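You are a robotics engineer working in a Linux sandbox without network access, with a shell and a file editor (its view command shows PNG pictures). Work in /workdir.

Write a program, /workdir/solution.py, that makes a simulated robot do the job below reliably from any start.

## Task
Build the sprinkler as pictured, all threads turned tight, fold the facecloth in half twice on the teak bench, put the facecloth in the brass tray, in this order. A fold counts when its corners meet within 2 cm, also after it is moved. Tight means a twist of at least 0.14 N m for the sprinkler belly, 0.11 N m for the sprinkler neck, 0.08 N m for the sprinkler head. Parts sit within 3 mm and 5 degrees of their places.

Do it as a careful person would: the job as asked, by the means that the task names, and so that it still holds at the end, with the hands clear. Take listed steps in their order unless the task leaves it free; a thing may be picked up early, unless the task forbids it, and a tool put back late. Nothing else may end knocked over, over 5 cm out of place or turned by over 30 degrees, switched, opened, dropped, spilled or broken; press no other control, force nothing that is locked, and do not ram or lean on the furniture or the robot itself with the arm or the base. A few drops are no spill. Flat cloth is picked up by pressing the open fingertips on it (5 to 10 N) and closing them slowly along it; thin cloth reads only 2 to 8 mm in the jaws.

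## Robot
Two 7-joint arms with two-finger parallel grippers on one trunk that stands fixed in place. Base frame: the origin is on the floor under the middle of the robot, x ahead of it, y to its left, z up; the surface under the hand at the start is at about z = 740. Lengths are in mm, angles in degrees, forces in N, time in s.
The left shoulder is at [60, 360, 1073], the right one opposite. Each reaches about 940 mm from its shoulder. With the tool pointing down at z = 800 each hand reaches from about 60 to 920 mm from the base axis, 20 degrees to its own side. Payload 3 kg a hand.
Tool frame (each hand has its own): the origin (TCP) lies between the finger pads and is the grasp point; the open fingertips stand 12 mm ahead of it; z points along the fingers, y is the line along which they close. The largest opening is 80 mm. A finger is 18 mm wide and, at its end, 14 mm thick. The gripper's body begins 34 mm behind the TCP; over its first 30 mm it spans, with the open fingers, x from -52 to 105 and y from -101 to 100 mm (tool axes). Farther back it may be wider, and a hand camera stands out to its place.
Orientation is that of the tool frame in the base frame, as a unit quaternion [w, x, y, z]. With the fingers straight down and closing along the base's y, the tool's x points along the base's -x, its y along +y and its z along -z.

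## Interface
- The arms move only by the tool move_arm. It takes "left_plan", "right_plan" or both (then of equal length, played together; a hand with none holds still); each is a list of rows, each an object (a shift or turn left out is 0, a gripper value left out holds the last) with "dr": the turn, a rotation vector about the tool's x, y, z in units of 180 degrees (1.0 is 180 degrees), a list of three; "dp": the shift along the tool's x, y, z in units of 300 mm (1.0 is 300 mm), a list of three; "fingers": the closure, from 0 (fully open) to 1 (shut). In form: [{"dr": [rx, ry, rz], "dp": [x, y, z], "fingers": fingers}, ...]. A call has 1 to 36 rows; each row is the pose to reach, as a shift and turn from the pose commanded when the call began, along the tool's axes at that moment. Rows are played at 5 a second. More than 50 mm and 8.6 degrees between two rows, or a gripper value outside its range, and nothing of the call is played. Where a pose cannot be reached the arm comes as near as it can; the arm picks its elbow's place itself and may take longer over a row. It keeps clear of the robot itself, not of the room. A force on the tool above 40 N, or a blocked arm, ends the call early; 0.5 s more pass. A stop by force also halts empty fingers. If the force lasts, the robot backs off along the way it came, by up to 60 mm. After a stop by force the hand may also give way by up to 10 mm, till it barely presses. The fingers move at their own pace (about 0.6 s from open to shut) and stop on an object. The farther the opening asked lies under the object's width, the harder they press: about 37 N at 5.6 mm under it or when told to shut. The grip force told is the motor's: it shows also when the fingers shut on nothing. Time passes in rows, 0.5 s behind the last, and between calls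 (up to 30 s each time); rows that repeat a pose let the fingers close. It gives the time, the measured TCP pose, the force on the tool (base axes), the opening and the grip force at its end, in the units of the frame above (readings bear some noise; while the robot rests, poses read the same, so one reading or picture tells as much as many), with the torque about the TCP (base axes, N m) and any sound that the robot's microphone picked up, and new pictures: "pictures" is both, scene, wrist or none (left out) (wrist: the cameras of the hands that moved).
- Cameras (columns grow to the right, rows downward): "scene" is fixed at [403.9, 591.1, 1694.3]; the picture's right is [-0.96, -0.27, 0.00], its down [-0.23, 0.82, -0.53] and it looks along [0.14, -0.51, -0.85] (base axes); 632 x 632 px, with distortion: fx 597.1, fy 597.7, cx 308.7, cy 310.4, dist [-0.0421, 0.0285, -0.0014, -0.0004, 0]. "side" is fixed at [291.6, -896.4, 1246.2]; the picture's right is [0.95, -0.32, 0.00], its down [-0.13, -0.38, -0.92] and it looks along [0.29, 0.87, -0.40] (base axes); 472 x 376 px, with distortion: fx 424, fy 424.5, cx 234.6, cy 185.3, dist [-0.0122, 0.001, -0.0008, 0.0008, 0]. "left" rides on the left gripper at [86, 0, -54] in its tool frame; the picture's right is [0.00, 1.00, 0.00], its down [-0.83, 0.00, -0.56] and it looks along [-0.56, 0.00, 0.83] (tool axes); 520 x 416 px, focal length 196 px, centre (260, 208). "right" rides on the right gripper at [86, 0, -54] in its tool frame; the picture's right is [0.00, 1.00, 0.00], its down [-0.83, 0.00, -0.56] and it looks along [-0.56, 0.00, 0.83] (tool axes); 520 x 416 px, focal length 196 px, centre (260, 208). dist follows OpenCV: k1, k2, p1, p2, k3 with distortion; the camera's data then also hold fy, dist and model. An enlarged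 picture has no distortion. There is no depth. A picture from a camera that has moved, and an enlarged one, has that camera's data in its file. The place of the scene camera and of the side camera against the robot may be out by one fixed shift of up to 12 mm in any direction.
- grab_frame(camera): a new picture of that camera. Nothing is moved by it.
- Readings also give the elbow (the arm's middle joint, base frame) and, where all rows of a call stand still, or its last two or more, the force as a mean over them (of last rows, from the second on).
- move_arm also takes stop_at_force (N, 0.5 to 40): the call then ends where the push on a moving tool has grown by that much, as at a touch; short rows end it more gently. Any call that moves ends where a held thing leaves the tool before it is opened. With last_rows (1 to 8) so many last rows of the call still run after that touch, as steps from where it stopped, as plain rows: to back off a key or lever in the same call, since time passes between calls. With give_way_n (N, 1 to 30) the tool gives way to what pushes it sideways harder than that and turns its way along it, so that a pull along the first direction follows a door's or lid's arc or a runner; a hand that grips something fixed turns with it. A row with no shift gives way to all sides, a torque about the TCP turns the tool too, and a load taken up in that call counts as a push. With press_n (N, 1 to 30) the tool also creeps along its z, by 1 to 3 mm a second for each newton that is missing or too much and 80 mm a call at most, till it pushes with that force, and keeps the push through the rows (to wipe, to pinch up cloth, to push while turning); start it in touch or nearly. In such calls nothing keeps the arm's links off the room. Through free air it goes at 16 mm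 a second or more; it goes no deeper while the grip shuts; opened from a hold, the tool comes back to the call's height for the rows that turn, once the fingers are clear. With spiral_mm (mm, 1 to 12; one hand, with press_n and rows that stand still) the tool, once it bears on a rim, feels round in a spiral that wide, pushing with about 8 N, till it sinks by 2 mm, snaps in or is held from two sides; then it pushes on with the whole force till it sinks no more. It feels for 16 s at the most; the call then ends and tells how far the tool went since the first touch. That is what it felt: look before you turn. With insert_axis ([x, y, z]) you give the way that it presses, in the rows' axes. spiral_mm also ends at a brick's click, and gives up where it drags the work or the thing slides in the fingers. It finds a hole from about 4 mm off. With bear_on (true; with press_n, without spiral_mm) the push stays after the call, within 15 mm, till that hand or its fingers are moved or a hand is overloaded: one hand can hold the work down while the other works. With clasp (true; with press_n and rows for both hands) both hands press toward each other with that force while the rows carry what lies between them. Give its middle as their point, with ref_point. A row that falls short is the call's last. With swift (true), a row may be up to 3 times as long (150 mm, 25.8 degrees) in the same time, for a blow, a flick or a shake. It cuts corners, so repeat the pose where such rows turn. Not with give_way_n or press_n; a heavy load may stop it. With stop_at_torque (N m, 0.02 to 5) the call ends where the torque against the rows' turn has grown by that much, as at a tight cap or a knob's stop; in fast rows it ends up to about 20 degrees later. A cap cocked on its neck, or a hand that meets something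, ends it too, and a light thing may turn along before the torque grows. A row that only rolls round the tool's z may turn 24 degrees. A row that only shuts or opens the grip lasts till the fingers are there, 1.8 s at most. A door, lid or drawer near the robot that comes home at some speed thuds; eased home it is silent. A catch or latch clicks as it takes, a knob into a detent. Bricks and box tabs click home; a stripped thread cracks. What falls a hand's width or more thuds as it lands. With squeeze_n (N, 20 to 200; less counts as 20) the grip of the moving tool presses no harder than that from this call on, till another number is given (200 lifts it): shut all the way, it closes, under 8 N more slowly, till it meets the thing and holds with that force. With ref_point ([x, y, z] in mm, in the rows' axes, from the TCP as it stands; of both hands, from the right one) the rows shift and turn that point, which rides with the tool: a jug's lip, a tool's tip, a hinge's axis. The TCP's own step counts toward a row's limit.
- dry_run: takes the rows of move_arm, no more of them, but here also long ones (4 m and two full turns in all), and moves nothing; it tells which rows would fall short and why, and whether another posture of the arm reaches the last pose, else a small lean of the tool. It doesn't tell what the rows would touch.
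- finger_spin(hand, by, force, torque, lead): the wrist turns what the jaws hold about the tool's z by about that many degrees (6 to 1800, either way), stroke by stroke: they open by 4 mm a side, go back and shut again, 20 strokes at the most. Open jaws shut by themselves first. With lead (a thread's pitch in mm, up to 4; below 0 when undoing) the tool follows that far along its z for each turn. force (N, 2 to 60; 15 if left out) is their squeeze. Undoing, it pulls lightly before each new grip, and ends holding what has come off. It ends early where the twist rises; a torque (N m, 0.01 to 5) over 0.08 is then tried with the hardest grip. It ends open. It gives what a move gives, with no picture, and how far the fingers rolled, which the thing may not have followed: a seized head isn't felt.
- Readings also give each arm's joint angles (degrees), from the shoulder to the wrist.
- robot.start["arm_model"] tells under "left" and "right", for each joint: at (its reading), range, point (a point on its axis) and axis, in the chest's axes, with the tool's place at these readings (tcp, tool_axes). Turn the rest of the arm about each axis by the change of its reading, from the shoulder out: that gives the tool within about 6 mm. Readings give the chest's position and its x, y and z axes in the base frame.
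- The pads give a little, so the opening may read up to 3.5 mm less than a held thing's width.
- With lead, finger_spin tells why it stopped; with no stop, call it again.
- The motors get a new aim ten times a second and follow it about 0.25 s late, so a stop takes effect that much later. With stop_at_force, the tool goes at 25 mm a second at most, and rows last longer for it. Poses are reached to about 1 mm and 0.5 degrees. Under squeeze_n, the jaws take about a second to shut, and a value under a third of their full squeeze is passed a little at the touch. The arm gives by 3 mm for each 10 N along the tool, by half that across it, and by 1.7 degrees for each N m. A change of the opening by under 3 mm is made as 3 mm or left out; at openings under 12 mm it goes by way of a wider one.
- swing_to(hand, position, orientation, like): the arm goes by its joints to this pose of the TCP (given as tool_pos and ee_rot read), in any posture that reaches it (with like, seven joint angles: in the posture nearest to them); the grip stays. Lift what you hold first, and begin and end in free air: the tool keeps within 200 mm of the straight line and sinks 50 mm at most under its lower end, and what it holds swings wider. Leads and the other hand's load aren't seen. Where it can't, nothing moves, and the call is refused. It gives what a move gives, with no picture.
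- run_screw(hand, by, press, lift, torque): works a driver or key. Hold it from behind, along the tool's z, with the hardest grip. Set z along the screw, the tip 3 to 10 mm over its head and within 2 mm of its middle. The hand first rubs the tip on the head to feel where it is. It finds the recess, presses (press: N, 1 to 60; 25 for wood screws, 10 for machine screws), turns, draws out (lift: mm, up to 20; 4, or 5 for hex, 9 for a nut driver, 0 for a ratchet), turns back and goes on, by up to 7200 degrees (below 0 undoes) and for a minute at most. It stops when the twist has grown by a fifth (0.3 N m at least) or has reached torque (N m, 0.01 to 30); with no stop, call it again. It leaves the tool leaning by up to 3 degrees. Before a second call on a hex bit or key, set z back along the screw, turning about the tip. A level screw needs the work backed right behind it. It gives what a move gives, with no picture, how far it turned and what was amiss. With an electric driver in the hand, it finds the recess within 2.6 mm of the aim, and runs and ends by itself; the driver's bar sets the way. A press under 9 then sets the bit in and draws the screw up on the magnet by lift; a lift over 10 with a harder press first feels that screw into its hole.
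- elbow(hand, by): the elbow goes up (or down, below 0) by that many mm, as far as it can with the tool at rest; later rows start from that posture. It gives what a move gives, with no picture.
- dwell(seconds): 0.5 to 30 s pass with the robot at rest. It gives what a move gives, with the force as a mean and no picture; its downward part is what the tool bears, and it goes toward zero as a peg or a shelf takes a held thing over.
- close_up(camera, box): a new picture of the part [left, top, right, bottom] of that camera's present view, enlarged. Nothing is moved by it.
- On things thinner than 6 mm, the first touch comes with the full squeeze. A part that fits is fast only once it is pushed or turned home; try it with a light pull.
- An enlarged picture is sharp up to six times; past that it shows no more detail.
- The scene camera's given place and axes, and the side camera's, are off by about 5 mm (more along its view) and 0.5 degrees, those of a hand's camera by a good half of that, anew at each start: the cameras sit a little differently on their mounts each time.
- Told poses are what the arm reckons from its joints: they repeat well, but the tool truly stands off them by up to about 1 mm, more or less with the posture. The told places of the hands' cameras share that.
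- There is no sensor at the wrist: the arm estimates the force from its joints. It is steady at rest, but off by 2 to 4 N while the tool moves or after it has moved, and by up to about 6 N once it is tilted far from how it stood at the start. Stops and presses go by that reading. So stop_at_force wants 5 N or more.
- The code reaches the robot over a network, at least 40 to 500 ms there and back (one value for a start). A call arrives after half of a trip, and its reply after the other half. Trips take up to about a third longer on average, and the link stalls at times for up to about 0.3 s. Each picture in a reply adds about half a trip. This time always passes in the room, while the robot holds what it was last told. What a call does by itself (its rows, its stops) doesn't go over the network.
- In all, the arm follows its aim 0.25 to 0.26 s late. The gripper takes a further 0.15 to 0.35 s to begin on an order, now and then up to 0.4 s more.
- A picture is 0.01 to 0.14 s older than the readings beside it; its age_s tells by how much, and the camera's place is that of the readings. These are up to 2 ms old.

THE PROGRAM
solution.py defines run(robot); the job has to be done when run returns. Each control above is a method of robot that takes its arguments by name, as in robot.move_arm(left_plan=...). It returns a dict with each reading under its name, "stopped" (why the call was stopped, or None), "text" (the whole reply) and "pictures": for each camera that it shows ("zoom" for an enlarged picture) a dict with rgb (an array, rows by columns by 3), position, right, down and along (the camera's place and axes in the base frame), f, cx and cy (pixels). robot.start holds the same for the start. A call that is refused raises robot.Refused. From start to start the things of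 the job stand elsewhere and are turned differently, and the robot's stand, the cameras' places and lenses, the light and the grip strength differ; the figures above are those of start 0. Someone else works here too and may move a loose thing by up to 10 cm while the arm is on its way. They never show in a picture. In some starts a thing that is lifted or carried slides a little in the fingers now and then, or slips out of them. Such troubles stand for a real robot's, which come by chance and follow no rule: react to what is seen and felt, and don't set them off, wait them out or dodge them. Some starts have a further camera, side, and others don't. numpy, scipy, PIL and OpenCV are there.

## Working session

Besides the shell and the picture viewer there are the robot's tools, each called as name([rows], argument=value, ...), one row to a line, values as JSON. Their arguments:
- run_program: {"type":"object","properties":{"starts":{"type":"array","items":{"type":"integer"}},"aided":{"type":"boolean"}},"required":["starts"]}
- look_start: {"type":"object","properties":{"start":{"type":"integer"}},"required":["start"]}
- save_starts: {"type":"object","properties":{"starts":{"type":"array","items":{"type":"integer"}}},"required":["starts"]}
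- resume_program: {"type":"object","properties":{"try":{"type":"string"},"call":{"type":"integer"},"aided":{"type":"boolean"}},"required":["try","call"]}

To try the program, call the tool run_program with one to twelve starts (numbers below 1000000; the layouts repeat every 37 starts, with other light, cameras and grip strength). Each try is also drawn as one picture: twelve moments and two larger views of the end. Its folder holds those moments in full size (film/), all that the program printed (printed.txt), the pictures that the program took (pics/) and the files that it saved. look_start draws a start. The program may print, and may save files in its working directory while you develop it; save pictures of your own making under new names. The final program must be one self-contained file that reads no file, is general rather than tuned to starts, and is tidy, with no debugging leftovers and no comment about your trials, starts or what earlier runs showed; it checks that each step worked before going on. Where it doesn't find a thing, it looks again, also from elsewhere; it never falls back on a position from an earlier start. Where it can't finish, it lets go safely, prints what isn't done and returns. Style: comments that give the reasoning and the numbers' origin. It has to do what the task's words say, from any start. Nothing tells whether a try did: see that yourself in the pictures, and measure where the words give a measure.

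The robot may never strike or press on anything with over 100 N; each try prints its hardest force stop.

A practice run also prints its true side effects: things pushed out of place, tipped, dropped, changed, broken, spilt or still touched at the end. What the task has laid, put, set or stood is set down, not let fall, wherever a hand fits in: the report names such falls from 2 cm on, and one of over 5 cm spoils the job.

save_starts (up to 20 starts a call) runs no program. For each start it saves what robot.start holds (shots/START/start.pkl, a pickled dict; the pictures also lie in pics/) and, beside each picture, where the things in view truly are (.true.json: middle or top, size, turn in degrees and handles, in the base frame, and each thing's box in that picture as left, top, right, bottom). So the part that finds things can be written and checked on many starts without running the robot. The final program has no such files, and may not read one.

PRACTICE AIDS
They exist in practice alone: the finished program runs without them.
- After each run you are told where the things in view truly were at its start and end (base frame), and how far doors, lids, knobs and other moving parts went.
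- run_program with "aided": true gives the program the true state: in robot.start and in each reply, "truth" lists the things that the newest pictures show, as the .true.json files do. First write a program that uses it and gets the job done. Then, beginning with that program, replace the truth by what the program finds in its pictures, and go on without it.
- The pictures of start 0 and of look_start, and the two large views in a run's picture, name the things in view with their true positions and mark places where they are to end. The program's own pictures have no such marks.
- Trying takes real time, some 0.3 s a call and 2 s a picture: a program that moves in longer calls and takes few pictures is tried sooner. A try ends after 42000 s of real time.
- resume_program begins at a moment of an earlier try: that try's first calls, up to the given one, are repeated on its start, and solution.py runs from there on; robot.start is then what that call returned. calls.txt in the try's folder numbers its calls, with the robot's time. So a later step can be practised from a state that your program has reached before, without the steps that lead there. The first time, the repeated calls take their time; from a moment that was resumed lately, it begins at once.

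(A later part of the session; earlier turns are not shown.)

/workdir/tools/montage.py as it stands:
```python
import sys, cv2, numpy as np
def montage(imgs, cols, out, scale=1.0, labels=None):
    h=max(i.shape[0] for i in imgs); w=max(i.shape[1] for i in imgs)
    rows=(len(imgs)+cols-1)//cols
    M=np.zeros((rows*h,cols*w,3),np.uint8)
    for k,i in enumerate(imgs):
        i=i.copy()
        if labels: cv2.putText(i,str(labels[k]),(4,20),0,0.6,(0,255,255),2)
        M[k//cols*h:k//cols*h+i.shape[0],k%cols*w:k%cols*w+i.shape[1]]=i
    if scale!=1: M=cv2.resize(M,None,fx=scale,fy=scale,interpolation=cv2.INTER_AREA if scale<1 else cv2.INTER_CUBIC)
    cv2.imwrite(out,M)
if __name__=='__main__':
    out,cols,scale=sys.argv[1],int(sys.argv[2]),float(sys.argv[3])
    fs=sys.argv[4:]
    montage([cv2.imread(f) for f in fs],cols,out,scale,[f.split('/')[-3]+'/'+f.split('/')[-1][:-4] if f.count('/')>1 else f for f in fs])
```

View /workdir/v/a.png

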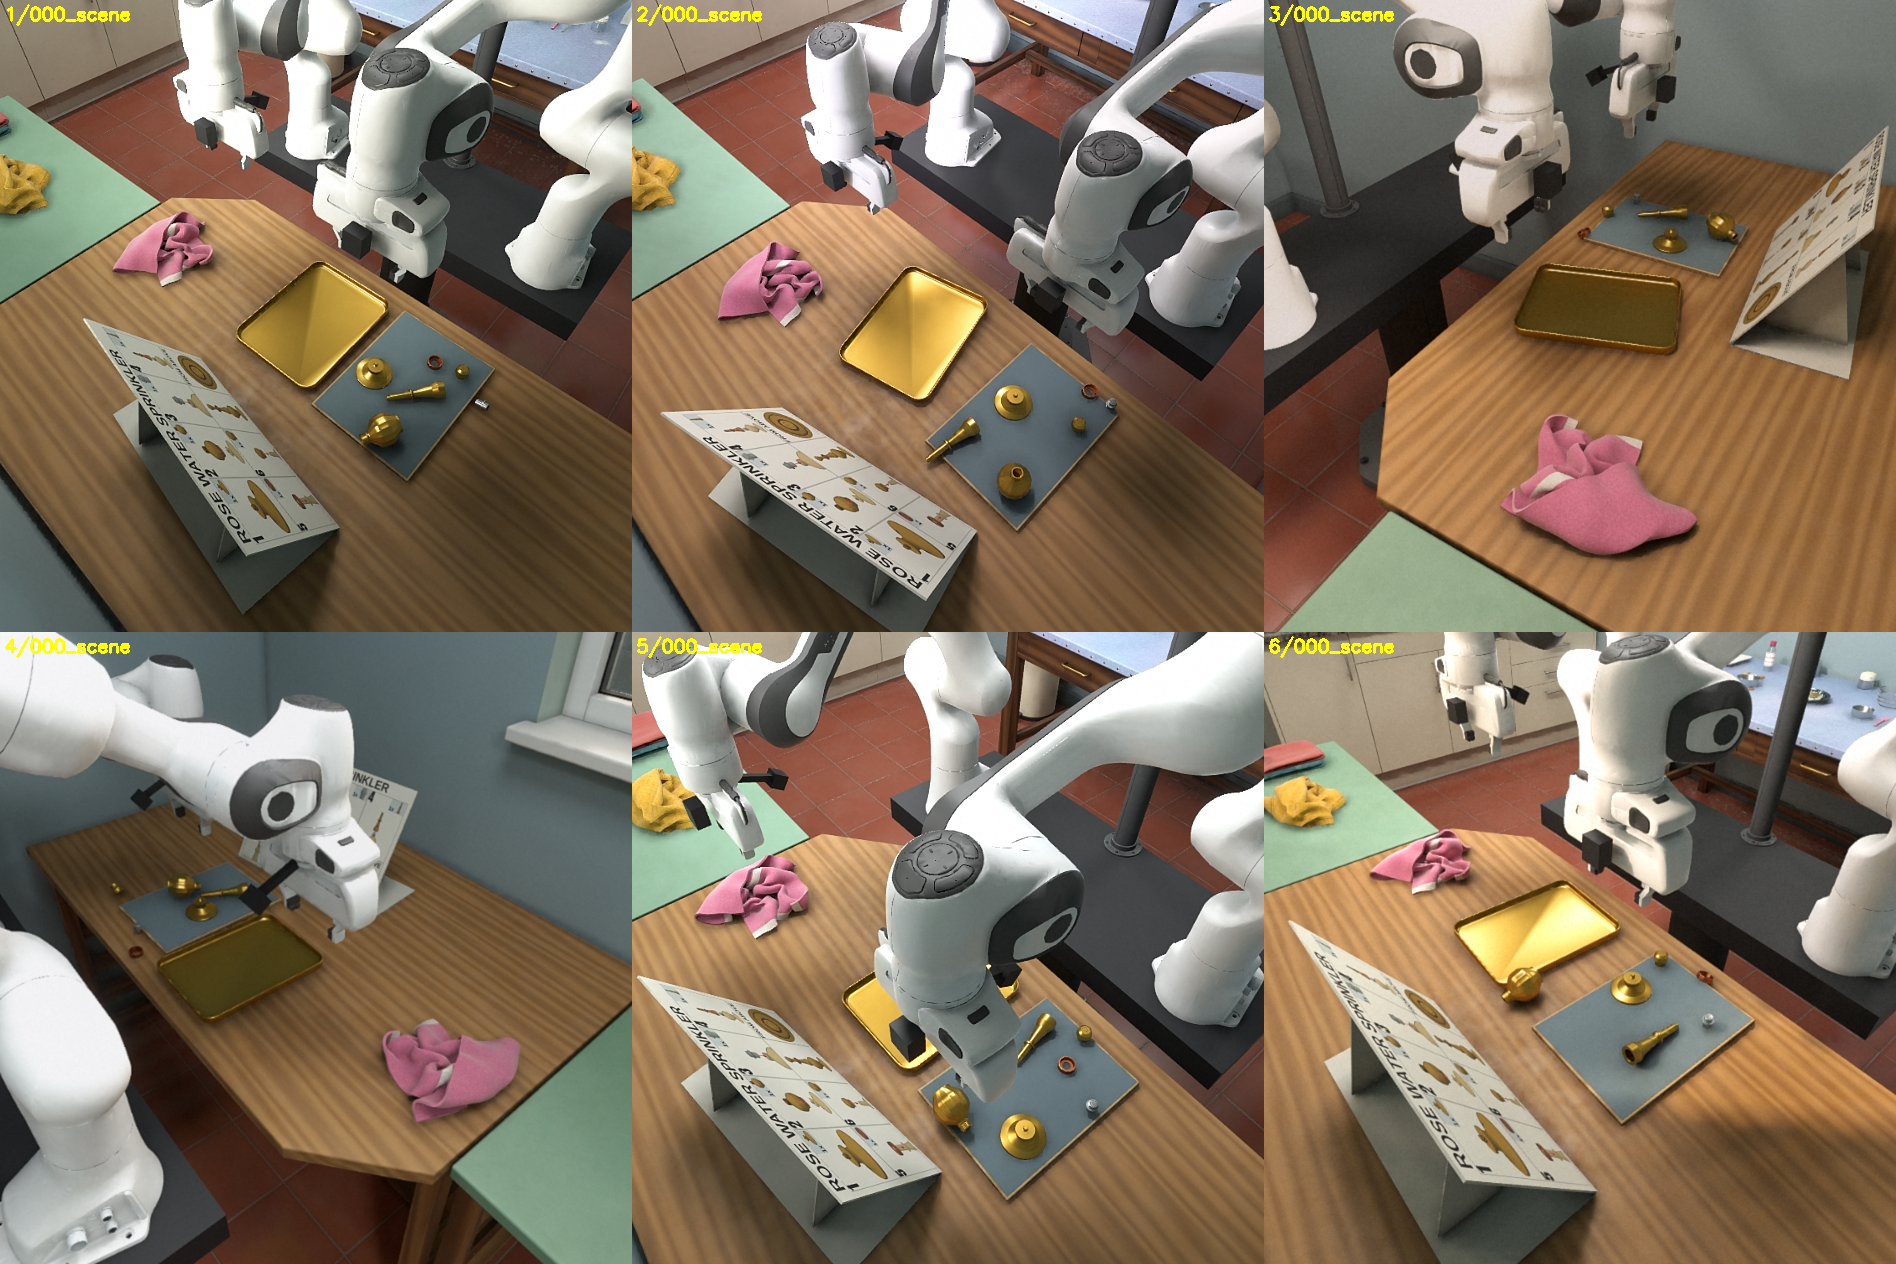

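```bash
cd /workdir; cat > tools/truth.py <<'E'
import json,glob
def load(s):
    th={}
    for f in glob.glob(f'/workdir/shots/{s}/pics/*.true.json'):
        for t in json.load(open(f))['things']: th[t['name']]=t
    return th
E
python3 - <<'E'
import sys,pickle; sys.path.insert(0,'tools')
from truth import load
def f(t):
    if t is None: return '   --------------------- '
    c=t['centre']; return '%4d %4d %3d y%4d t%3d |'%(c[0],c[1],c[2],t['yaw'],t['tilt'])
print('   foot | belly | neck | head | collar | thimble')
for s in range(37):
    th=load(s)
    print('%2d'%s,*[f(th.get(n)) for n in ['sprinkler foot','sprinkler belly','sprinkler neck','sprinkler head','petal collar','sieve thimble']])
print('board | tray | leaflet | bench | cloth')
for s in range(37):
    th=load(s)
    st=pickle.load(open(f'shots/{s}/start.pkl','rb'))
    print('%2d'%s,*[f(th.get(n)) for n in ['sprinkler board','brass tray','sprinkler leaflet']],th['teak bench']['top'],th['teak bench']['yaw'],th['facecloth']['centre'],th['facecloth']['lies_open'],st['pictures']['scene']['position'],'side' in st['pictures'], st['chest position'])
E
```

```text
   foot | belly | neck | head | collar | thimble
 0  561  246 769 y -93 t  0 |  661  228 776 y -63 t 99 |  553  377 804 y -93 t  0 |  491  414 763 y  14 t  0 |  432  211 755 y  95 t  0 |  386  296 752 y -10 t  0 |
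 1  551  244 769 y -90 t  0 |  651  331 776 y -99 t 99 |  541  331 761 y -41 t 96 |  443  373 763 y  63 t  0 |  455  320 755 y  81 t  0 |  470  436 749 y-124 t 76 |
 2  518  261 769 y  10 t  0 |  638  362 786 y -90 t  0 |  660  236 761 y  -8 t 96 |  472  376 763 y-154 t  0 |  397  349 755 y -93 t  0 |  394  394 762 y  51 t  0 |
 3  574  222 769 y  83 t  0 |  660  301 776 y-102 t 99 |  514  320 761 y-154 t 96 |  405  266 763 y-143 t  0 |  395  175 751 y -55 t 27 |  436  353 762 y -24 t  0 |
 4  492  117 769 y -73 t  0 |  499  199 776 y-107 t 99 |  566  136 761 y 146 t 96 |  383  317 755 y 179 t134 |  316   86 745 y -83 t  0 |  352  147 752 y-178 t  0 |
 5  505  362 769 y -36 t  0 |  569  269 776 y  14 t 99 |  384  253 761 y  13 t 96 |  302  299 763 y-170 t  0 |  365  320 755 y  34 t  0 |  390  397 762 y -58 t  0 |
 6  455  189 769 y -79 t  0 |  611   78 767 y 135 t102 |  508  297 761 y-180 t 96 |  368  174 763 y 104 t  0 |  330  249 751 y-127 t 25 |  414  325 762 y-113 t  0 |
 7  630  219 769 y-180 t  0 |  616  307 776 y -50 t 99 |  540  267 761 y -30 t 96 |  459  294 763 y 160 t  0 |  467  228 755 y -49 t  0 |  385  373 762 y 128 t  0 |
 8  486  247 769 y  90 t  0 |  572  251 776 y 172 t 99 |  457  167 761 y -38 t 96 |  296  164 753 y 156 t180 |  567  356 755 y-159 t  0 |  304  350 752 y-159 t180 |
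 9  577  184 769 y -15 t  0 |  697  212 776 y -81 t 99 |  696  153 761 y -38 t 96 |  427  300 753 y-108 t  2 |  434  223 752 y 155 t 32 |  527  280 762 y -18 t  0 |
10  508  195 769 y -90 t  0 |  605  258 776 y  52 t 99 |  510  294 761 y -36 t 96 |  374  280 763 y-147 t  0 |  423  178 755 y  12 t  0 |  374  358 762 y  14 t  0 |
11  416  247 769 y  89 t  0 |  560  372 776 y  62 t 99 |  486  349 761 y  49 t 96 |  248  256 753 y -29 t 94 |  345  300 755 y  78 t  0 |  275  377 749 y  77 t 76 |
12  460  154 769 y 162 t  0 |  597  175 776 y  95 t 99 |  449  240 761 y-167 t 96 |  343  118 763 y 119 t  0 |  545  327 750 y 149 t 23 |  349  272 762 y-113 t  0 |
13  533  267 769 y 115 t  0 |  582  364 786 y -92 t  0 |  448  344 761 y 107 t 96 |  335  294 763 y-123 t  0 |  415  264 755 y  97 t  0 |  520  433 749 y 151 t 76 |
14  462  251 769 y -90 t  0 |  563  300 776 y  -6 t 99 |  473  328 761 y 127 t 96 |  369  316 763 y-176 t  0 |  513  415 755 y -90 t  0 |  580  442 749 y   4 t 76 |
15  458  245 769 y -90 t  0 |  523  353 776 y -72 t 99 |  424  340 761 y -31 t 96 |  368  438 752 y 132 t 75 |  296  260 755 y-155 t  0 |  331  338 762 y-111 t  0 |
16  445  194 769 y -90 t  0 |  471  320 776 y  66 t 99 |  515  213 765 y-154 t 91 |  278  408 753 y  52 t180 |  349  164 755 y-148 t  0 |  354  310 762 y-123 t  0 |
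17  434  276 769 y-169 t  0 |  559  296 776 y   7 t 99 |  386  351 761 y-120 t 96 |  318  286 763 y  87 t  0 |  345  207 755 y -79 t  0 |  298  382 762 y  33 t  0 |
18  482  190 769 y 123 t  0 |  524  314 776 y 144 t 99 |  598  228 761 y  -4 t 96 |  387  161 763 y -87 t  0 |    ---------------------   424  267 762 y 114 t  0 |
19  611  182 769 y  84 t  0 |  599  298 776 y  98 t 99 |  504  309 761 y -73 t 96 |  374  240 753 y -64 t  0 |  652  355 755 y  98 t  0 |  461  193 762 y-104 t  0 |
20  527  263 769 y -62 t  0 |  571  362 786 y -90 t  0 |  453  315 761 y -87 t 96 |  334  250 763 y  69 t  0 |  334  346 755 y-121 t  0 |  371  403 762 y  82 t  0 |
21  495  368 769 y -75 t  0 |  583  423 776 y 159 t 99 |  578  344 763 y 157 t 94 |  403  326 763 y  52 t  0 |  511  445 755 y-129 t  0 |  437  447 762 y -19 t  0 |
22  613  191 769 y 102 t  0 |  634  291 776 y 128 t 99 |  552  290 761 y  44 t 96 |  483  157 763 y  32 t  0 |  451  311 755 y -26 t  0 |  476  377 752 y-174 t  0 |
23  429  280 769 y  86 t  0 |  530  311 776 y -92 t 99 |  407  398 761 y -53 t 96 |  310  507 753 y  -9 t180 |  375  349 755 y -92 t  0 |  283  267 749 y -78 t 76 |
24  603  161 769 y -86 t  0 |  699  233 776 y  47 t 99 |  575  251 761 y 111 t 96 |  452  208 763 y 163 t  0 |  520  194 755 y -91 t  0 |  473  315 762 y  81 t  0 |
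25  484  198 769 y-126 t  0 |  508  325 786 y -86 t  0 |  432  328 761 y -98 t 96 |  343  236 763 y-142 t  0 |  319  159 755 y  60 t  0 |  329  326 762 y -64 t  0 |
26  468  315 769 y -66 t  0 |  523  421 776 y  29 t 99 |  407  420 761 y 130 t 96 |  350  369 763 y  36 t  0 |  287  273 754 y-174 t 45 |  350  293 762 y-140 t  0 |
27  474  288 769 y  44 t  0 |  586  361 786 y -88 t  0 |  490  371 804 y -88 t  0 |  347  400 763 y -22 t  0 |  382  302 755 y 128 t  0 |  413  395 762 y -58 t  0 |
28  608  149 769 y -88 t  0 |  706  241 776 y -84 t 99 |  602  255 761 y  78 t 96 |  527   62 753 y 100 t180 |  500  202 755 y 129 t  0 |  441  326 752 y  93 t  0 |
29  615  246 769 y  38 t  0 |  638  362 786 y -90 t  0 |  510  333 761 y  14 t 96 |  412  252 763 y   6 t  0 |  384  389 752 y  23 t 33 |  452  275 762 y-115 t  0 |
30  400  410 769 y   3 t  0 |  495  416 776 y 156 t 99 |  551  316 761 y  30 t 96 |  373  271 763 y 175 t  0 |  306  263 755 y 119 t  0 |  332  453 762 y-118 t  0 |
31  493  297 769 y  72 t  0 |  614  334 776 y -25 t 99 |  527  372 804 y -89 t  0 |  388  386 763 y-163 t  0 |  380  209 755 y 128 t  0 |  463  401 762 y -18 t  0 |
32  497  190 769 y  62 t  0 |  525  286 776 y -98 t 99 |  441  327 804 y -94 t  0 |  351  282 763 y-100 t  0 |  339  168 755 y  40 t  0 |  395  361 762 y-160 t  0 |
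33  576  265 769 y -83 t  0 |  642  347 776 y-148 t 99 |  528  336 761 y-158 t 96 |  383  328 753 y  -9 t  0 |  473  401 755 y  18 t  0 |  452  320 762 y -57 t  0 |
34  470  163 769 y  -2 t  0 |  590  237 776 y   0 t 99 |  493  244 761 y-150 t 96 |  575  334 752 y  -1 t 75 |  442  318 754 y  23 t 46 |  416  244 762 y -71 t  0 |
35  517  328 769 y  78 t  0 |  641  440 776 y  64 t 99 |  656  350 761 y  32 t 96 |  542  511 753 y-156 t180 |  401  474 751 y 124 t 27 |  376  404 749 y -92 t 76 |
36  558  245 769 y -90 t  0 |  578  371 776 y  43 t 99 |  491  290 761 y  35 t 96 |  567  429 753 y  27 t  0 |  424  412 755 y-130 t  0 |  652  425 752 y  -8 t  0 |
board | tray | leaflet | bench | cloth
 0  544  309 745 y -93 t  0 |  544   -3 749 y -78 t  0 |  873  217 873 y -99 t  0 | [733.0, 178.0, 740.0] -90.0 [634.0, -340.0, 760.0] 0.29 [ 403.9  591.1 1694.3] True [-0.2, 0.0, 1072.9]
 1  531  306 745 y -90 t  0 |  532   71 749 y -89 t  0 |  878  155 873 y -99 t  0 | [733.0, 178.0, 740.0] -90.0 [606.0, -326.0, 760.0] 0.28 [1009.1  486.8 1609.6] True [-0.1, 0.0, 1073.0]
 2  538  307 745 y -90 t  0 |  535   10 749 y -75 t  0 |    ---------------------  [733.0, 178.0, 740.0] -90.0 [687.0, -294.0, 759.0] 0.28 [ 921.3  463.4 1648.6] True [0.0, 0.0, 1073.0]
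 3  550  270 745 y -89 t  0 |  544  -35 749 y -72 t  0 |  862  198 873 y -86 t  0 | [733.0, 128.0, 740.0] -90.0 [720.0, -393.0, 761.0] 0.27 [ 917.8 -791.5 1395.8] True [-0.1, -0.1, 1072.9]
 4  509  153 745 y -89 t  0 |  462  -83 749 y -91 t  0 |  817   83 873 y -84 t  0 | [683.0, 28.0, 740.0] -90.0 [583.0, -523.0, 760.0] 0.29 [   9.1 -851.4 1514.5] True [0.1, 0.1, 1073.2]
 5  438  307 745 y -90 t  0 |  452   57 749 y -87 t  0 |  764  133 873 y -81 t  0 | [633.0, 178.0, 740.0] -90.0 [597.0, -373.0, 760.0] 0.3 [ 799.6  530.1 1614.3] True [0.2, 0.2, 1072.9]
 6  488  257 745 y -90 t  0 |  488  -48 749 y -93 t  0 |  826  209 873 y -88 t  0 | [683.0, 128.0, 740.0] -90.0 [554.0, -396.0, 761.0] 0.27 [ 918.2  613.  1421.3] True [-0.2, -0.0, 1073.0]
 7  532  278 745 y -87 t  0 |  499   25 749 y -86 t  0 |  868  131 873 y-101 t  0 | [733.0, 128.0, 740.0] -90.0 [685.0, -406.0, 760.0] 0.28 [ 343.2  509.6 1698.9] True [0.2, -0.0, 1073.1]
 8  492  269 745 y -88 t  0 |  524  -41 749 y -94 t  0 |  815  180 873 y -83 t  0 | [683.0, 128.0, 740.0] -90.0 [590.0, -379.0, 761.0] 0.27 [  55.3 -728.1 1427.5] True [0.1, 0.0, 1073.1]
 9  588  207 745 y -90 t  0 |  619  -31 749 y -90 t  0 |  941   63 873 y-105 t  0 | [783.0, 78.0, 740.0] -90.0 [730.0, -378.0, 760.0] 0.28 [ -33.7 -691.1 1445.9] True [-0.2, -0.1, 1072.9]
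10  488  257 745 y -90 t  0 |  525  -38 749 y -89 t  0 |  797   40 873 y -95 t  0 | [683.0, 128.0, 740.0] -90.0 [660.0, -343.0, 761.0] 0.27 [ 811.9  414.5 1685.2] True [0.0, 0.1, 1073.0]
11  438  307 745 y -90 t  0 |  452   -3 749 y -86 t  0 |  791  184 873 y -91 t  0 | [633.0, 178.0, 740.0] -90.0 [504.0, -325.0, 761.0] 0.26 [ 303.2 -838.9 1407. ] True [0.0, -0.0, 1073.0]
12  488  207 745 y -90 t  0 |  496  -64 749 y -81 t  0 |  827   47 873 y -98 t  0 | [683.0, 78.0, 740.0] -90.0 [591.0, -431.0, 761.0] 0.28 [ 373.5  521.  1670.2] True [-0.2, -0.1, 1072.9]
13  480  312 745 y -92 t  0 |  504   -3 749 y -99 t  0 |  816  163 873 y -94 t  0 | [683.0, 178.0, 740.0] -90.0 [643.0, -323.0, 760.0] 0.29 [ 153.2 -677.1 1550.2] True [-0.0, -0.1, 1073.0]
14  441  313 745 y -90 t  0 |  456    7 749 y -91 t  0 |  762  120 873 y -90 t  0 | [633.0, 178.0, 740.0] -90.0 [594.0, -295.0, 760.0] 0.3 [1018.3 -289.7 1628.5] True [0.1, -0.1, 1073.1]
15  438  307 745 y -90 t  0 |  424   50 749 y -93 t  0 |  736  172 873 y -92 t  0 | [633.0, 178.0, 740.0] -90.0 [593.0, -316.0, 760.0] 0.28 [-110.   698.1 1983.9] True [-0.1, -0.1, 1072.9]
16  424  256 745 y -90 t  0 |  457   -3 749 y -95 t  0 |  772  159 873 y-100 t  0 | [633.0, 128.0, 740.0] -90.0 [566.0, -425.0, 760.0] 0.28 [1033.8 -455.2 1550.1] True [0.0, -0.0, 1073.0]
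17  438  307 745 y -90 t  0 |  463   32 749 y -87 t  0 |  786  249 873 y -90 t  0 | [633.0, 178.0, 740.0] -90.0 [543.0, -314.0, 761.0] 0.27 [ 235.4 -759.3 1513.6] True [0.1, -0.1, 1073.0]
18  488  257 745 y -90 t  0 |  477  -13 749 y -87 t  0 |  790   68 873 y -89 t  0 | [683.0, 128.0, 740.0] -90.0 [585.0, -332.0, 761.0] 0.27 [ -73.6 -774.6 1395. ] True [0.2, 0.1, 1073.0]
19  538  257 745 y -90 t  0 |  561   16 749 y -92 t  0 |  862   92 873 y-102 t  0 | [733.0, 128.0, 740.0] -90.0 [620.0, -386.0, 761.0] 0.26 [ -77.6  -13.  1498.7] True [-0.0, 0.0, 1073.0]
20  471  308 745 y -90 t  0 |  489   12 749 y -70 t  0 |  830  147 873 y -83 t  0 | [683.0, 178.0, 740.0] -90.0 [662.0, -319.0, 761.0] 0.28 [ 985.5 -116.9 1718.1] True [0.2, -0.0, 1072.9]
21  488  357 745 y -90 t  0 |  480   93 749 y -90 t  0 |  829  282 873 y -86 t  0 | [683.0, 228.0, 740.0] -90.0 [681.0, -278.0, 761.0] 0.27 [ 254.2 -464.6 1690.1] True [0.0, -0.2, 1073.0]
22  574  258 745 y -88 t  0 |  586  -40 749 y -98 t  0 |  941  172 873 y -77 t  0 | [783.0, 128.0, 740.0] -90.0 [652.0, -429.0, 761.0] 0.26 [ 890.3 -558.7 1680. ] True [-0.2, -0.1, 1072.9]
23  445  356 745 y -89 t  0 |  411   95 749 y -89 t  0 |  757  225 873 y -90 t  0 | [633.0, 228.0, 740.0] -90.0 [564.0, -273.0, 761.0] 0.29 [ -81.8    3.7 1492.4] True [-0.2, -0.0, 1073.1]
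24  579  222 745 y -86 t  0 |  585  -97 749 y-110 t  0 |  929   87 873 y -89 t  0 | [783.0, 78.0, 740.0] -90.0 [718.0, -418.0, 760.0] 0.29 [  925.8 -1129.2  1656.1] True [0.0, 0.0, 1073.0]
25  412  263 745 y -86 t  0 |  448  -40 749 y -74 t  0 |  780  196 873 y -76 t  0 | [633.0, 128.0, 740.0] -90.0 [603.0, -352.0, 760.0] 0.28 [ 850.6  514.5 1576.9] True [-0.0, 0.2, 1072.8]
26  426  376 745 y -82 t  0 |  455   68 749 y -78 t  0 |  778  191 873 y -83 t  0 | [633.0, 228.0, 740.0] -90.0 [538.0, -324.0, 760.0] 0.31 [ 285.6 -751.6 1492.7] True [0.1, -0.1, 1073.0]
27  487  303 745 y -88 t  0 |  448   56 749 y -89 t  0 |  821  241 873 y -94 t  0 | [683.0, 178.0, 740.0] -90.0 [591.0, -355.0, 761.0] 0.27 [ -34.8 -610.8 2002.5] True [-0.1, -0.0, 1073.0]
28  586  211 745 y -88 t  0 |  603 -103 749 y-104 t  0 |  904  132 873 y -94 t  0 | [783.0, 78.0, 740.0] -90.0 [663.0, -466.0, 762.0] 0.26 [ 899.8  590.3 1517.6] True [0.0, 0.1, 1073.0]
29  538  307 745 y -90 t  0 |  564   40 749 y -80 t  0 |  868  156 873 y -87 t  0 | [733.0, 178.0, 740.0] -90.0 [630.0, -308.0, 760.0] 0.27 [ 888.5  565.3 1596.5] True [-0.1, -0.0, 1072.9]
30  434  363 745 y -89 t  0 |  469  102 749 y -90 t  0 |  736  204 873 y -94 t  0 | [633.0, 228.0, 740.0] -90.0 [547.0, -281.0, 760.0] 0.27 [ 243.  -669.5 1583.7] True [0.2, -0.1, 1073.0]
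31  523  304 745 y -89 t  0 |  550   25 749 y -74 t  0 |  848  244 873 y -93 t  0 | [733.0, 178.0, 740.0] -90.0 [652.0, -316.0, 760.0] 0.29 [ 482.8  327.  2218.6] True [-0.0, -0.0, 1072.8]
32  431  260 745 y -94 t  0 |  453  -14 749 y -98 t  0 |  782  193 873 y -93 t  0 | [633.0, 128.0, 740.0] -90.0 [569.0, -425.0, 760.0] 0.27 [  65.3 -770.7 1495. ] True [-0.0, -0.1, 1072.9]
33  548  324 745 y -83 t  0 |  539   34 749 y -87 t  0 |  894  208 873 y -77 t  0 | [733.0, 178.0, 740.0] -90.0 [646.0, -309.0, 760.0] 0.28 [-194.1  682.8 2301. ] True [-0.0, -0.2, 1073.1]
34  496  206 745 y -89 t  0 |  500  -78 749 y-110 t  0 |  797  102 873 y -90 t  0 | [683.0, 78.0, 740.0] -90.0 [683.0, -428.0, 761.0] 0.27 [ -81.2    8.  1493.4] True [-0.1, 0.2, 1072.9]
35  538  357 745 y -90 t  0 |  529   85 749 y -83 t  0 |  846  201 873 y -85 t  0 | [733.0, 228.0, 740.0] -90.0 [706.0, -310.0, 762.0] 0.27 [ 124.  -681.7 1489.2] True [-0.1, -0.0, 1072.9]
36  538  307 745 y -90 t  0 |  546   15 749 y -80 t  0 |  890  240 873 y -80 t  0 | [733.0, 178.0, 740.0] -90.0 [707.0, -336.0, 761.0] 0.28 [1126.2 -192.9 1645.2] True [0.0, -0.0, 1073.1]
```

```bash
cd /workdir; cat > base.py <<'E'
import numpy as np, cv2, pickle, json
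from scipy.spatial.transform import Rotation as Rot

def unit(v):
    v=np.asarray(v,float); return v/np.linalg.norm(v)
def quat2R(q): return Rot.from_quat([q[1],q[2],q[3],q[0]]).as_matrix()
def R2quat(R):
    q=Rot.from_matrix(R).as_quat(); return [float(q[3]),float(q[0]),float(q[1]),float(q[2])]
def rot(axis,deg): return Rot.from_rotvec(unit(axis)*np.radians(deg)).as_matrix()
DOWN=np.array([[-1.,0,0],[0,1,0],[0,0,-1]])
def down(yaw=0): return rot([0,0,1],yaw)@DOWN
def frame(z,y):
    z=unit(z); y=np.asarray(y,float); y=unit(y-z*(y@z)); return np.column_stack([np.cross(y,z),y,z])

class Bot:
    def __init__(s,robot):
        s.r=robot; s.last=robot.start; s.n=0
        s.cmd={h:(np.array(s.last[h+'_tool_pos']),quat2R(s.last[h+'_ee_rot'])) for h in('left','right')}
    def pose(s,h): return np.array(s.last[h+'_tool_pos']),quat2R(s.last[h+'_ee_rot'])
    def rows(s,h,poses,fingers=None):
        p0,R0=s.pose(h); out=[]
        for p,R in poses:
            r={'dp':list(map(float,R0.T@(p-p0)/300)),'dr':list(map(float,Rot.from_matrix(R0.T@R).as_rotvec()/np.pi))}
            if fingers is not None: r['fingers']=fingers
            out.append(r)
        return out
    def path(s,h,p,R=None,step=40,astep=8):
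        p0,R0=s.pose(h); p=np.asarray(p,float)
        if R is None: R=R0
        rv=Rot.from_matrix(R0.T@R).as_rotvec()
        n=int(max(1,np.ceil(np.linalg.norm(p-p0)/step),np.ceil(np.degrees(np.linalg.norm(rv))/astep)))
        return [(p0+(p-p0)*k/n,R0@Rot.from_rotvec(rv*k/n).as_matrix()) for k in range(1,n+1)]
    def go(s,h,p,R=None,fingers=None,step=40,astep=8,**kw):
        P=s.path(h,p,R,step,astep)
        for i in range(0,len(P),36):
            s.last=s.r.move_arm(**{h+'_plan':s.rows(h,P[i:i+36],fingers)},**kw)
            if s.last['stopped']: print('stopped',s.last['stopped']); break
        return s.last
    def save(s,name,pic):
        cv2.imwrite(name+'.png',pic['rgb'][:,:,::-1])
        json.dump({k:(v.tolist() if hasattr(v,'tolist') else v) for k,v in pic.items() if k!='rgb'},open(name+'.json','w'))
    def truth(s,name):
        for t in s.last.get('truth') or s.r.start['truth']:
            if t['name']==name: return t
E
cat > mk.sh <<'E'
#!/bin/bash
# mk.sh part1.py part2.py ... -> solution.py
cat "$@" > /workdir/solution.py
E
chmod +x mk.sh
cat > e1.py <<'E'

def run(robot):
    b=Bot(robot)
    print(type(robot.start['truth']), robot.start['truth'])
    T={t['name']:t for t in robot.start['truth']}
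    L=np.array(T['sprinkler leaflet']['centre'])
    # camera looks horizontally-ish at leaflet
    R=rot([0,1,0],-25)@down(0)
    r=b.go('left',[L[0]-220,L[1],L[2]+130],R)
    print(r['text'])
    r=robot.grab_frame(camera='left'); print(r['text']); print(r.keys())
    for box in ([130,60,390,268],[100,60,270,196],[250,60,420,196],[100,160,270,296],[250,160,420,296]):
        r=robot.close_up(camera='left',box=box); print(r['text'], {k:(v.shape if k=='rgb' else v) for k,v in r['pictures']['zoom'].items()})
    r=robot.grab_frame(camera='scene')
    r=robot.close_up(camera='scene',box=[0,150,300,500])
E
./mk.sh base.py e1.py
```

```text
(no output)
```

run_program(starts=[0], aided=true)

```text
start 0: the program ran to its end; ended at 6 s after 9 calls; force stops 0; side effects: none; picture: runs/003_start0/film.png
truly, at the start (base frame, mm): sprinkler foot middle [561.0, 246.0, 769.0], turned -93.0 degrees; sieve thimble middle [386.0, 296.0, 752.0], turned -10.0 degrees; petal collar middle [432.0, 211.0, 755.0], turned 95.0 degrees; sprinkler belly middle [661.0, 228.0, 776.0], turned -63.0 degrees; sprinkler neck middle [553.0, 377.0, 804.0], turned -93.0 degrees; sprinkler head middle [491.0, 414.0, 763.0], turned 14.0 degrees; facecloth middle [634.0, -340.0, 760.0], its own corners [[616.0, -240.0, 772.0], [704.0, -246.0, 743.0], [710.0, -295.0, 743.0], [515.0, -354.0, 746.0]], 29% lying open; teak bench top [733.0, 178.0, 740.0], turned -90.0 degrees; towel tray top [544.0, -3.0, 744.0], turned -78.0 degrees; sprinkler board middle [544.0, 309.0, 745.0], turned -93.0 degrees; brass tray middle [544.0, -3.0, 749.0], turned -78.0 degrees; sprinkler leaflet middle [873.0, 217.0, 873.0], turned -99.0 degrees
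truly, at the end (base frame, mm): sprinkler foot middle [561.0, 246.0, 769.0], turned -93.0 degrees; sieve thimble middle [386.0, 296.0, 752.0], turned -10.0 degrees; petal collar middle [432.0, 211.0, 755.0], turned 95.0 degrees; sprinkler belly middle [661.0, 228.0, 776.0], turned -63.0 degrees; sprinkler neck middle [553.0, 377.0, 804.0], turned -93.0 degrees; sprinkler head middle [491.0, 414.0, 763.0], turned 14.0 degrees; facecloth middle [634.0, -340.0, 760.0], its own corners [[616.0, -240.0, 772.0], [704.0, -246.0, 743.0], [710.0, -295.0, 743.0], [515.0, -354.0, 746.0]], 29% lying open; teak bench top [733.0, 178.0, 740.0], turned -90.0 degrees; towel tray top [544.0, -3.0, 744.0], turned -78.0 degrees; sprinkler leaflet middle [873.0, 217.0, 873.0], turned -99.0 degrees; sprinkler board middle [544.0, 309.0, 745.0], turned -93.0 degrees; brass tray middle [544.0, -3.0, 749.0], turned -78.0 degrees
eaflet', 'centre': [873.0, 217.0, 873.0], 'size': [420.0, 193.0, 265.0], 'yaw': -99.0, 'tilt': 0, 'foot_top_z': [740.0, 1005.0]}]
time_s: 2.3
left_tool_pos: [653.2, 217.9, 1002.8]
left_ee_rot: [0.217, -0.001, 0.976, 0.0]
left_contact_force: [-1.1, 0.2, 0.4]
left_ft_torque: [-0.05, -0.28, 0.08]
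left_grip_width: 80.1
left_finger_force: 0.1
left_joint angles: [8.1, 7.1, 5.0, 129.0, -17.9, 20.3, 28.5]
left_elbow: [177.8, 336.0, 1376.0]
right_tool_pos: [627.7, -268.7, 999.4]
right_ee_rot: [0.0, -0.001, 1.0, 0.0]
right_contact_force: [-1.4, -0.5, 0.0]
right_ft_torque: [0.05, -0.14, 0.06]
right_grip_width: 80.1
right_finger_force: 0.0
right_joint angles: [5.9, 9.0, 3.4, 118.1, -0.7, 52.9, 9.5]
right_elbow: [190.0, -341.8, 1372.1]
left joints allow a turn about the tool's z of: [240.0, -90.0]
chest position: [-0.2, 0.0, 1072.9]
chest axes: [[1.0, 0.0, 0.0], [0.0, 1.0, 0.0], [0.0, 0.0, 1.0]]
taken
dict_keys(['stopped', 'text', 'taken', 'truth', 'pictures'])
2.00 times; it has an f, cx and cy of its own {'position': array([ 552.9,  218.3, 1015.6]), 'right': array([2.e-04, 1.e+00, 3.e-04]), 'down': array([ 5.093e-01, -2.000e-04,  8.607e-01]), 'along': array([ 0.8607, -0.    , -0.5093]), 'f': 391.6, 'cx': 260.0, 'cy': 296.0, 'age_s': 0.03, 'rgb': (416, 520, 3)}
3.06 times; it has an f, cx and cy of its own {'position': array([ 552.9,  218.2, 1015.6]), 'right': array([2.e-04, 1.e+00, 3.e-04]), 'down': array([ 5.092e-01, -2.000e-04,  8.607e-01]), 'along': array([ 0.8607, -0.    , -0.5092]), 'f': 598.9, 'cx': 489.4, 'cy': 452.7, 'age_s': 0.042, 'rgb': (416, 520, 3)}
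3.06 times; it has an f, cx and cy of its own {'position': array([ 552.9,  218.2, 1015.6]), 'right': array([2.e-04, 1.e+00, 3.e-04]), 'down': array([ 5.093e-01, -2.000e-04,  8.607e-01]), 'along': array([ 0.8607, -0.    , -0.5093]), 'f': 598.9, 'cx': 30.6, 'cy': 452.7, 'age_s': 0.035, 'rgb': (416, 520, 3)}
3.06 times; it has an f, cx and cy of its own {'position': array([ 552.9,  218.3, 1015.6]), 'right': array([2.e-04, 1.e+00, 3.e-04]), 'down': array([ 5.093e-01, -2.000e-04,  8.607e-01]), 'along': array([ 0.8606, -0.    , -0.5093]), 'f': 598.9, 'cx': 489.4, 'cy': 146.8, 'age_s': 0.033, 'rgb': (416, 520, 3)}
3.06 times; it has an f, cx and cy of its own {'position': array([ 552.9,  218.3, 1015.6]), 'right': array([2.e-04, 1.e+00, 3.e-04]), 'down': array([ 5.093e-01, -2.000e-04,  8.607e-01]), 'along': array([ 0.8607, -0.    , -0.5093]), 'f': 598.9, 'cx': 30.6, 'cy': 146.8, 'age_s': 0.045, 'rgb': (416, 520, 3)}
```

```bash
cd /workdir; ls -R runs; cat runs/003_start0/calls.txt; python3 tools/montage.py v/a.png 3 1 runs/003_start0/pics/*.png
```

```text
runs:
003_start0

runs/003_start0:
calls.txt
film
film.png
pics
printed.txt
solution.py

runs/003_start0/film:
00_0s.png
01_0s.png
02_0s.png
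03_6s.png
04_6s.png
05_6s.png
06_6s.png
07_6s.png
08_6s.png
09_6s.png
10_6s.png
11_6s.png

runs/003_start0/pics:
000_left.json
000_left.png
000_right.json
000_right.png
000_scene.json
000_scene.png
000_side.json
000_side.png
002_left.json
002_left.png
003_zoom.json
003_zoom.png
004_zoom.json
004_zoom.png
005_zoom.json
005_zoom.png
006_zoom.json
006_zoom.png
007_zoom.json
007_zoom.png
008_scene.json
008_scene.png
009_zoom.json
009_zoom.png
1 2.3 s move_arm
2 2.6 s grab_frame
3 3.1 s close_up
4 3.5 s close_up
5 4.0 s close_up
6 4.5 s close_up
7 5.0 s close_up
8 5.5 s grab_frame
9 6.0 s close_up
```

View /workdir/v/a.png

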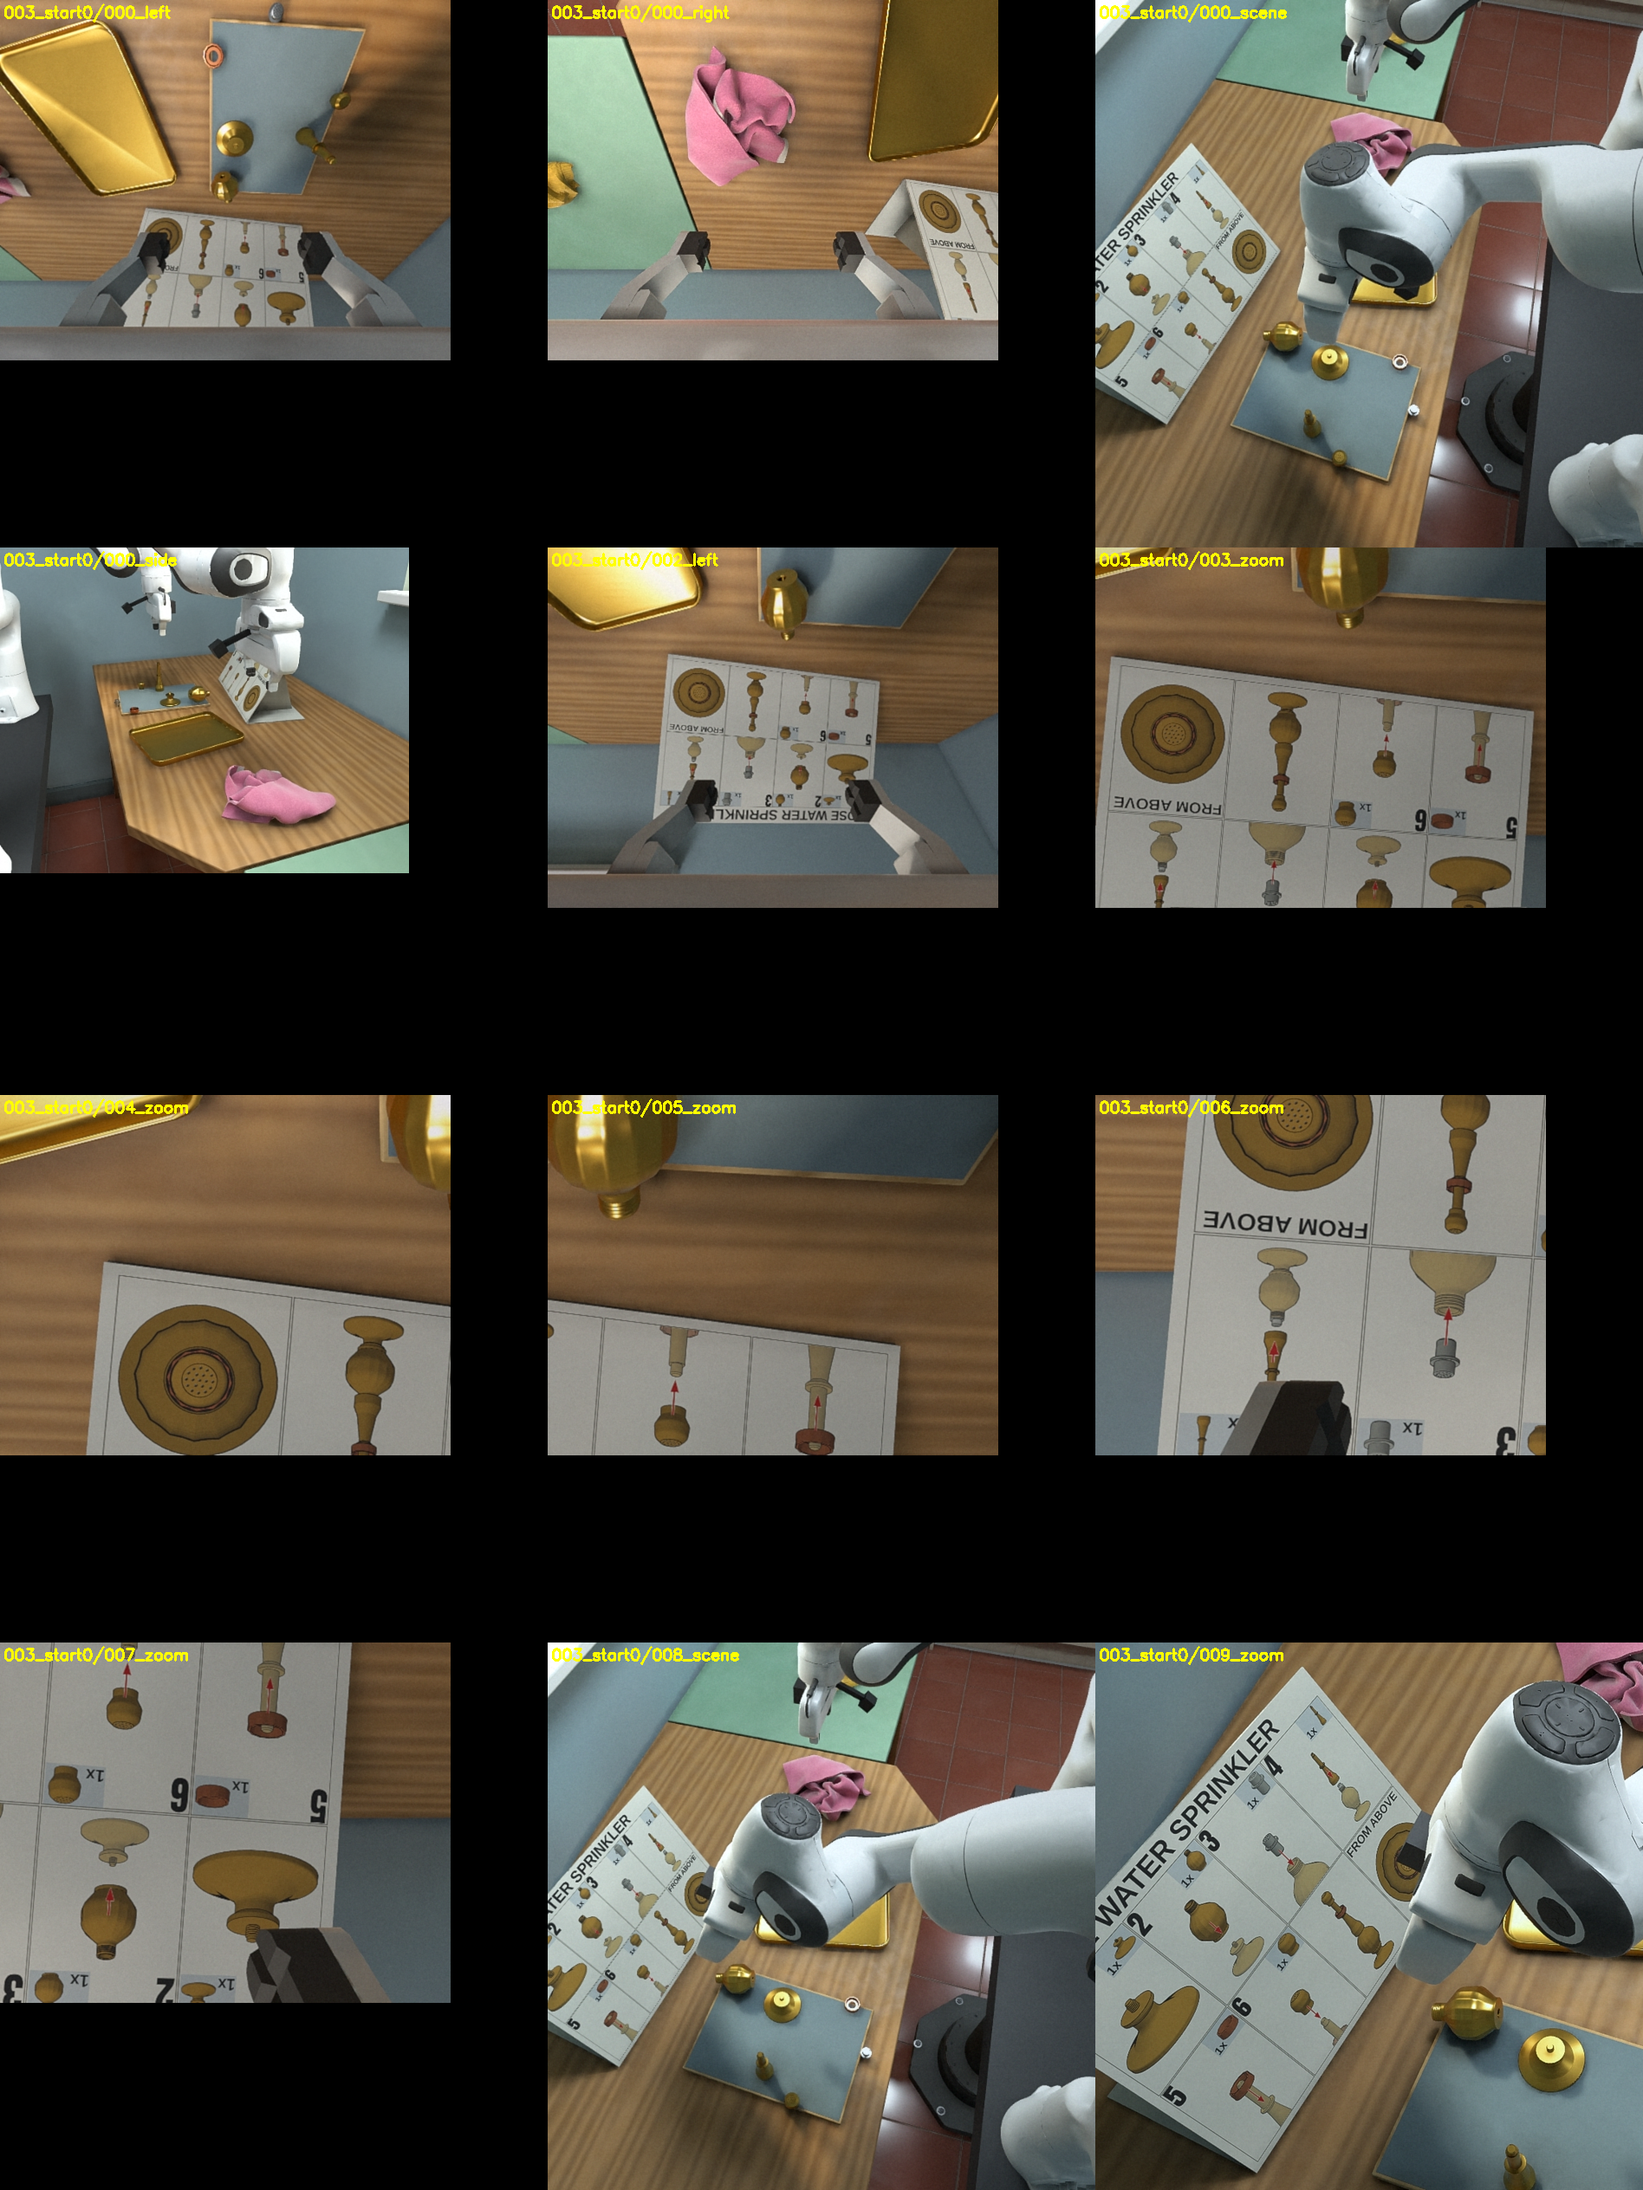

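```bash
cd /workdir; cat >> base.py <<'E'

def project(pic,P):
    P=np.asarray(P,float)-pic['position']
    z=P@pic['along']; x=P@pic['right']/z; y=P@pic['down']/z
    if 'dist' in pic:
        k1,k2,p1,p2,k3=pic['dist']; r2=x*x+y*y; g=1+k1*r2+k2*r2*r2+k3*r2**3
        x,y=x*g+2*p1*x*y+p2*(r2+2*x*x),y*g+p1*(r2+2*y*y)+2*p2*x*y
    return np.stack([pic['cx']+pic['f']*x,pic['cy']+pic.get('fy',pic['f'])*y],-1)
CAM_P=np.array([86,0,-54.]); CAM_A=unit([-0.5626,0,0.8267])
def campic(p,R):
    return dict(position=p+R@CAM_P,right=R@np.array([0,1,0.]),along=R@CAM_A,down=R@np.cross(CAM_A,[0,1,0]),f=195.8,cx=260.,cy=208.)
def zoom_at(b,h,P,mag):
    u,v=project(campic(*b.pose(h)),P); w,hh=260/mag,208/mag
    u=np.clip(u,w,520-w); v=np.clip(v,hh,416-hh)
    return b.r.close_up(camera=h,box=[float(u-w),float(v-hh),float(u+w),float(v+hh)])['pictures']['zoom']
E
cat > e1.py <<'E'

def run(robot):
    b=Bot(robot)
    T={t['name']:t for t in robot.start['truth']}
    L=np.array(T['sprinkler leaflet']['centre'])
    R=rot([0,1,0],-25)@down(0)
    r=b.go('left',[L[0]-220,L[1],L[2]+180],R)
    r=robot.grab_frame(camera='left')
    for u in (170,225,280,335):
        for v in (130,190):
            r=robot.close_up(camera='left',box=[u-43,v-35,u+43,v+35])
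    for n in ['sprinkler foot','sprinkler belly','sprinkler neck','sprinkler head','petal collar','sieve thimble']:
        c=np.array(T[n]['centre'])
        b.go('left',[c[0],c[1],960],down(0))
        b.go('left',[c[0]+10,c[1],880],down(0))
        b.save('z_'+n.split()[1],zoom_at(b,'left',c,2.5 if n.split()[1] in('belly','neck','foot') else 6))
        b.go('left',[c[0],c[1],960],down(0))
E
./mk.sh base.py e1.py
```

```text
(no output)
```

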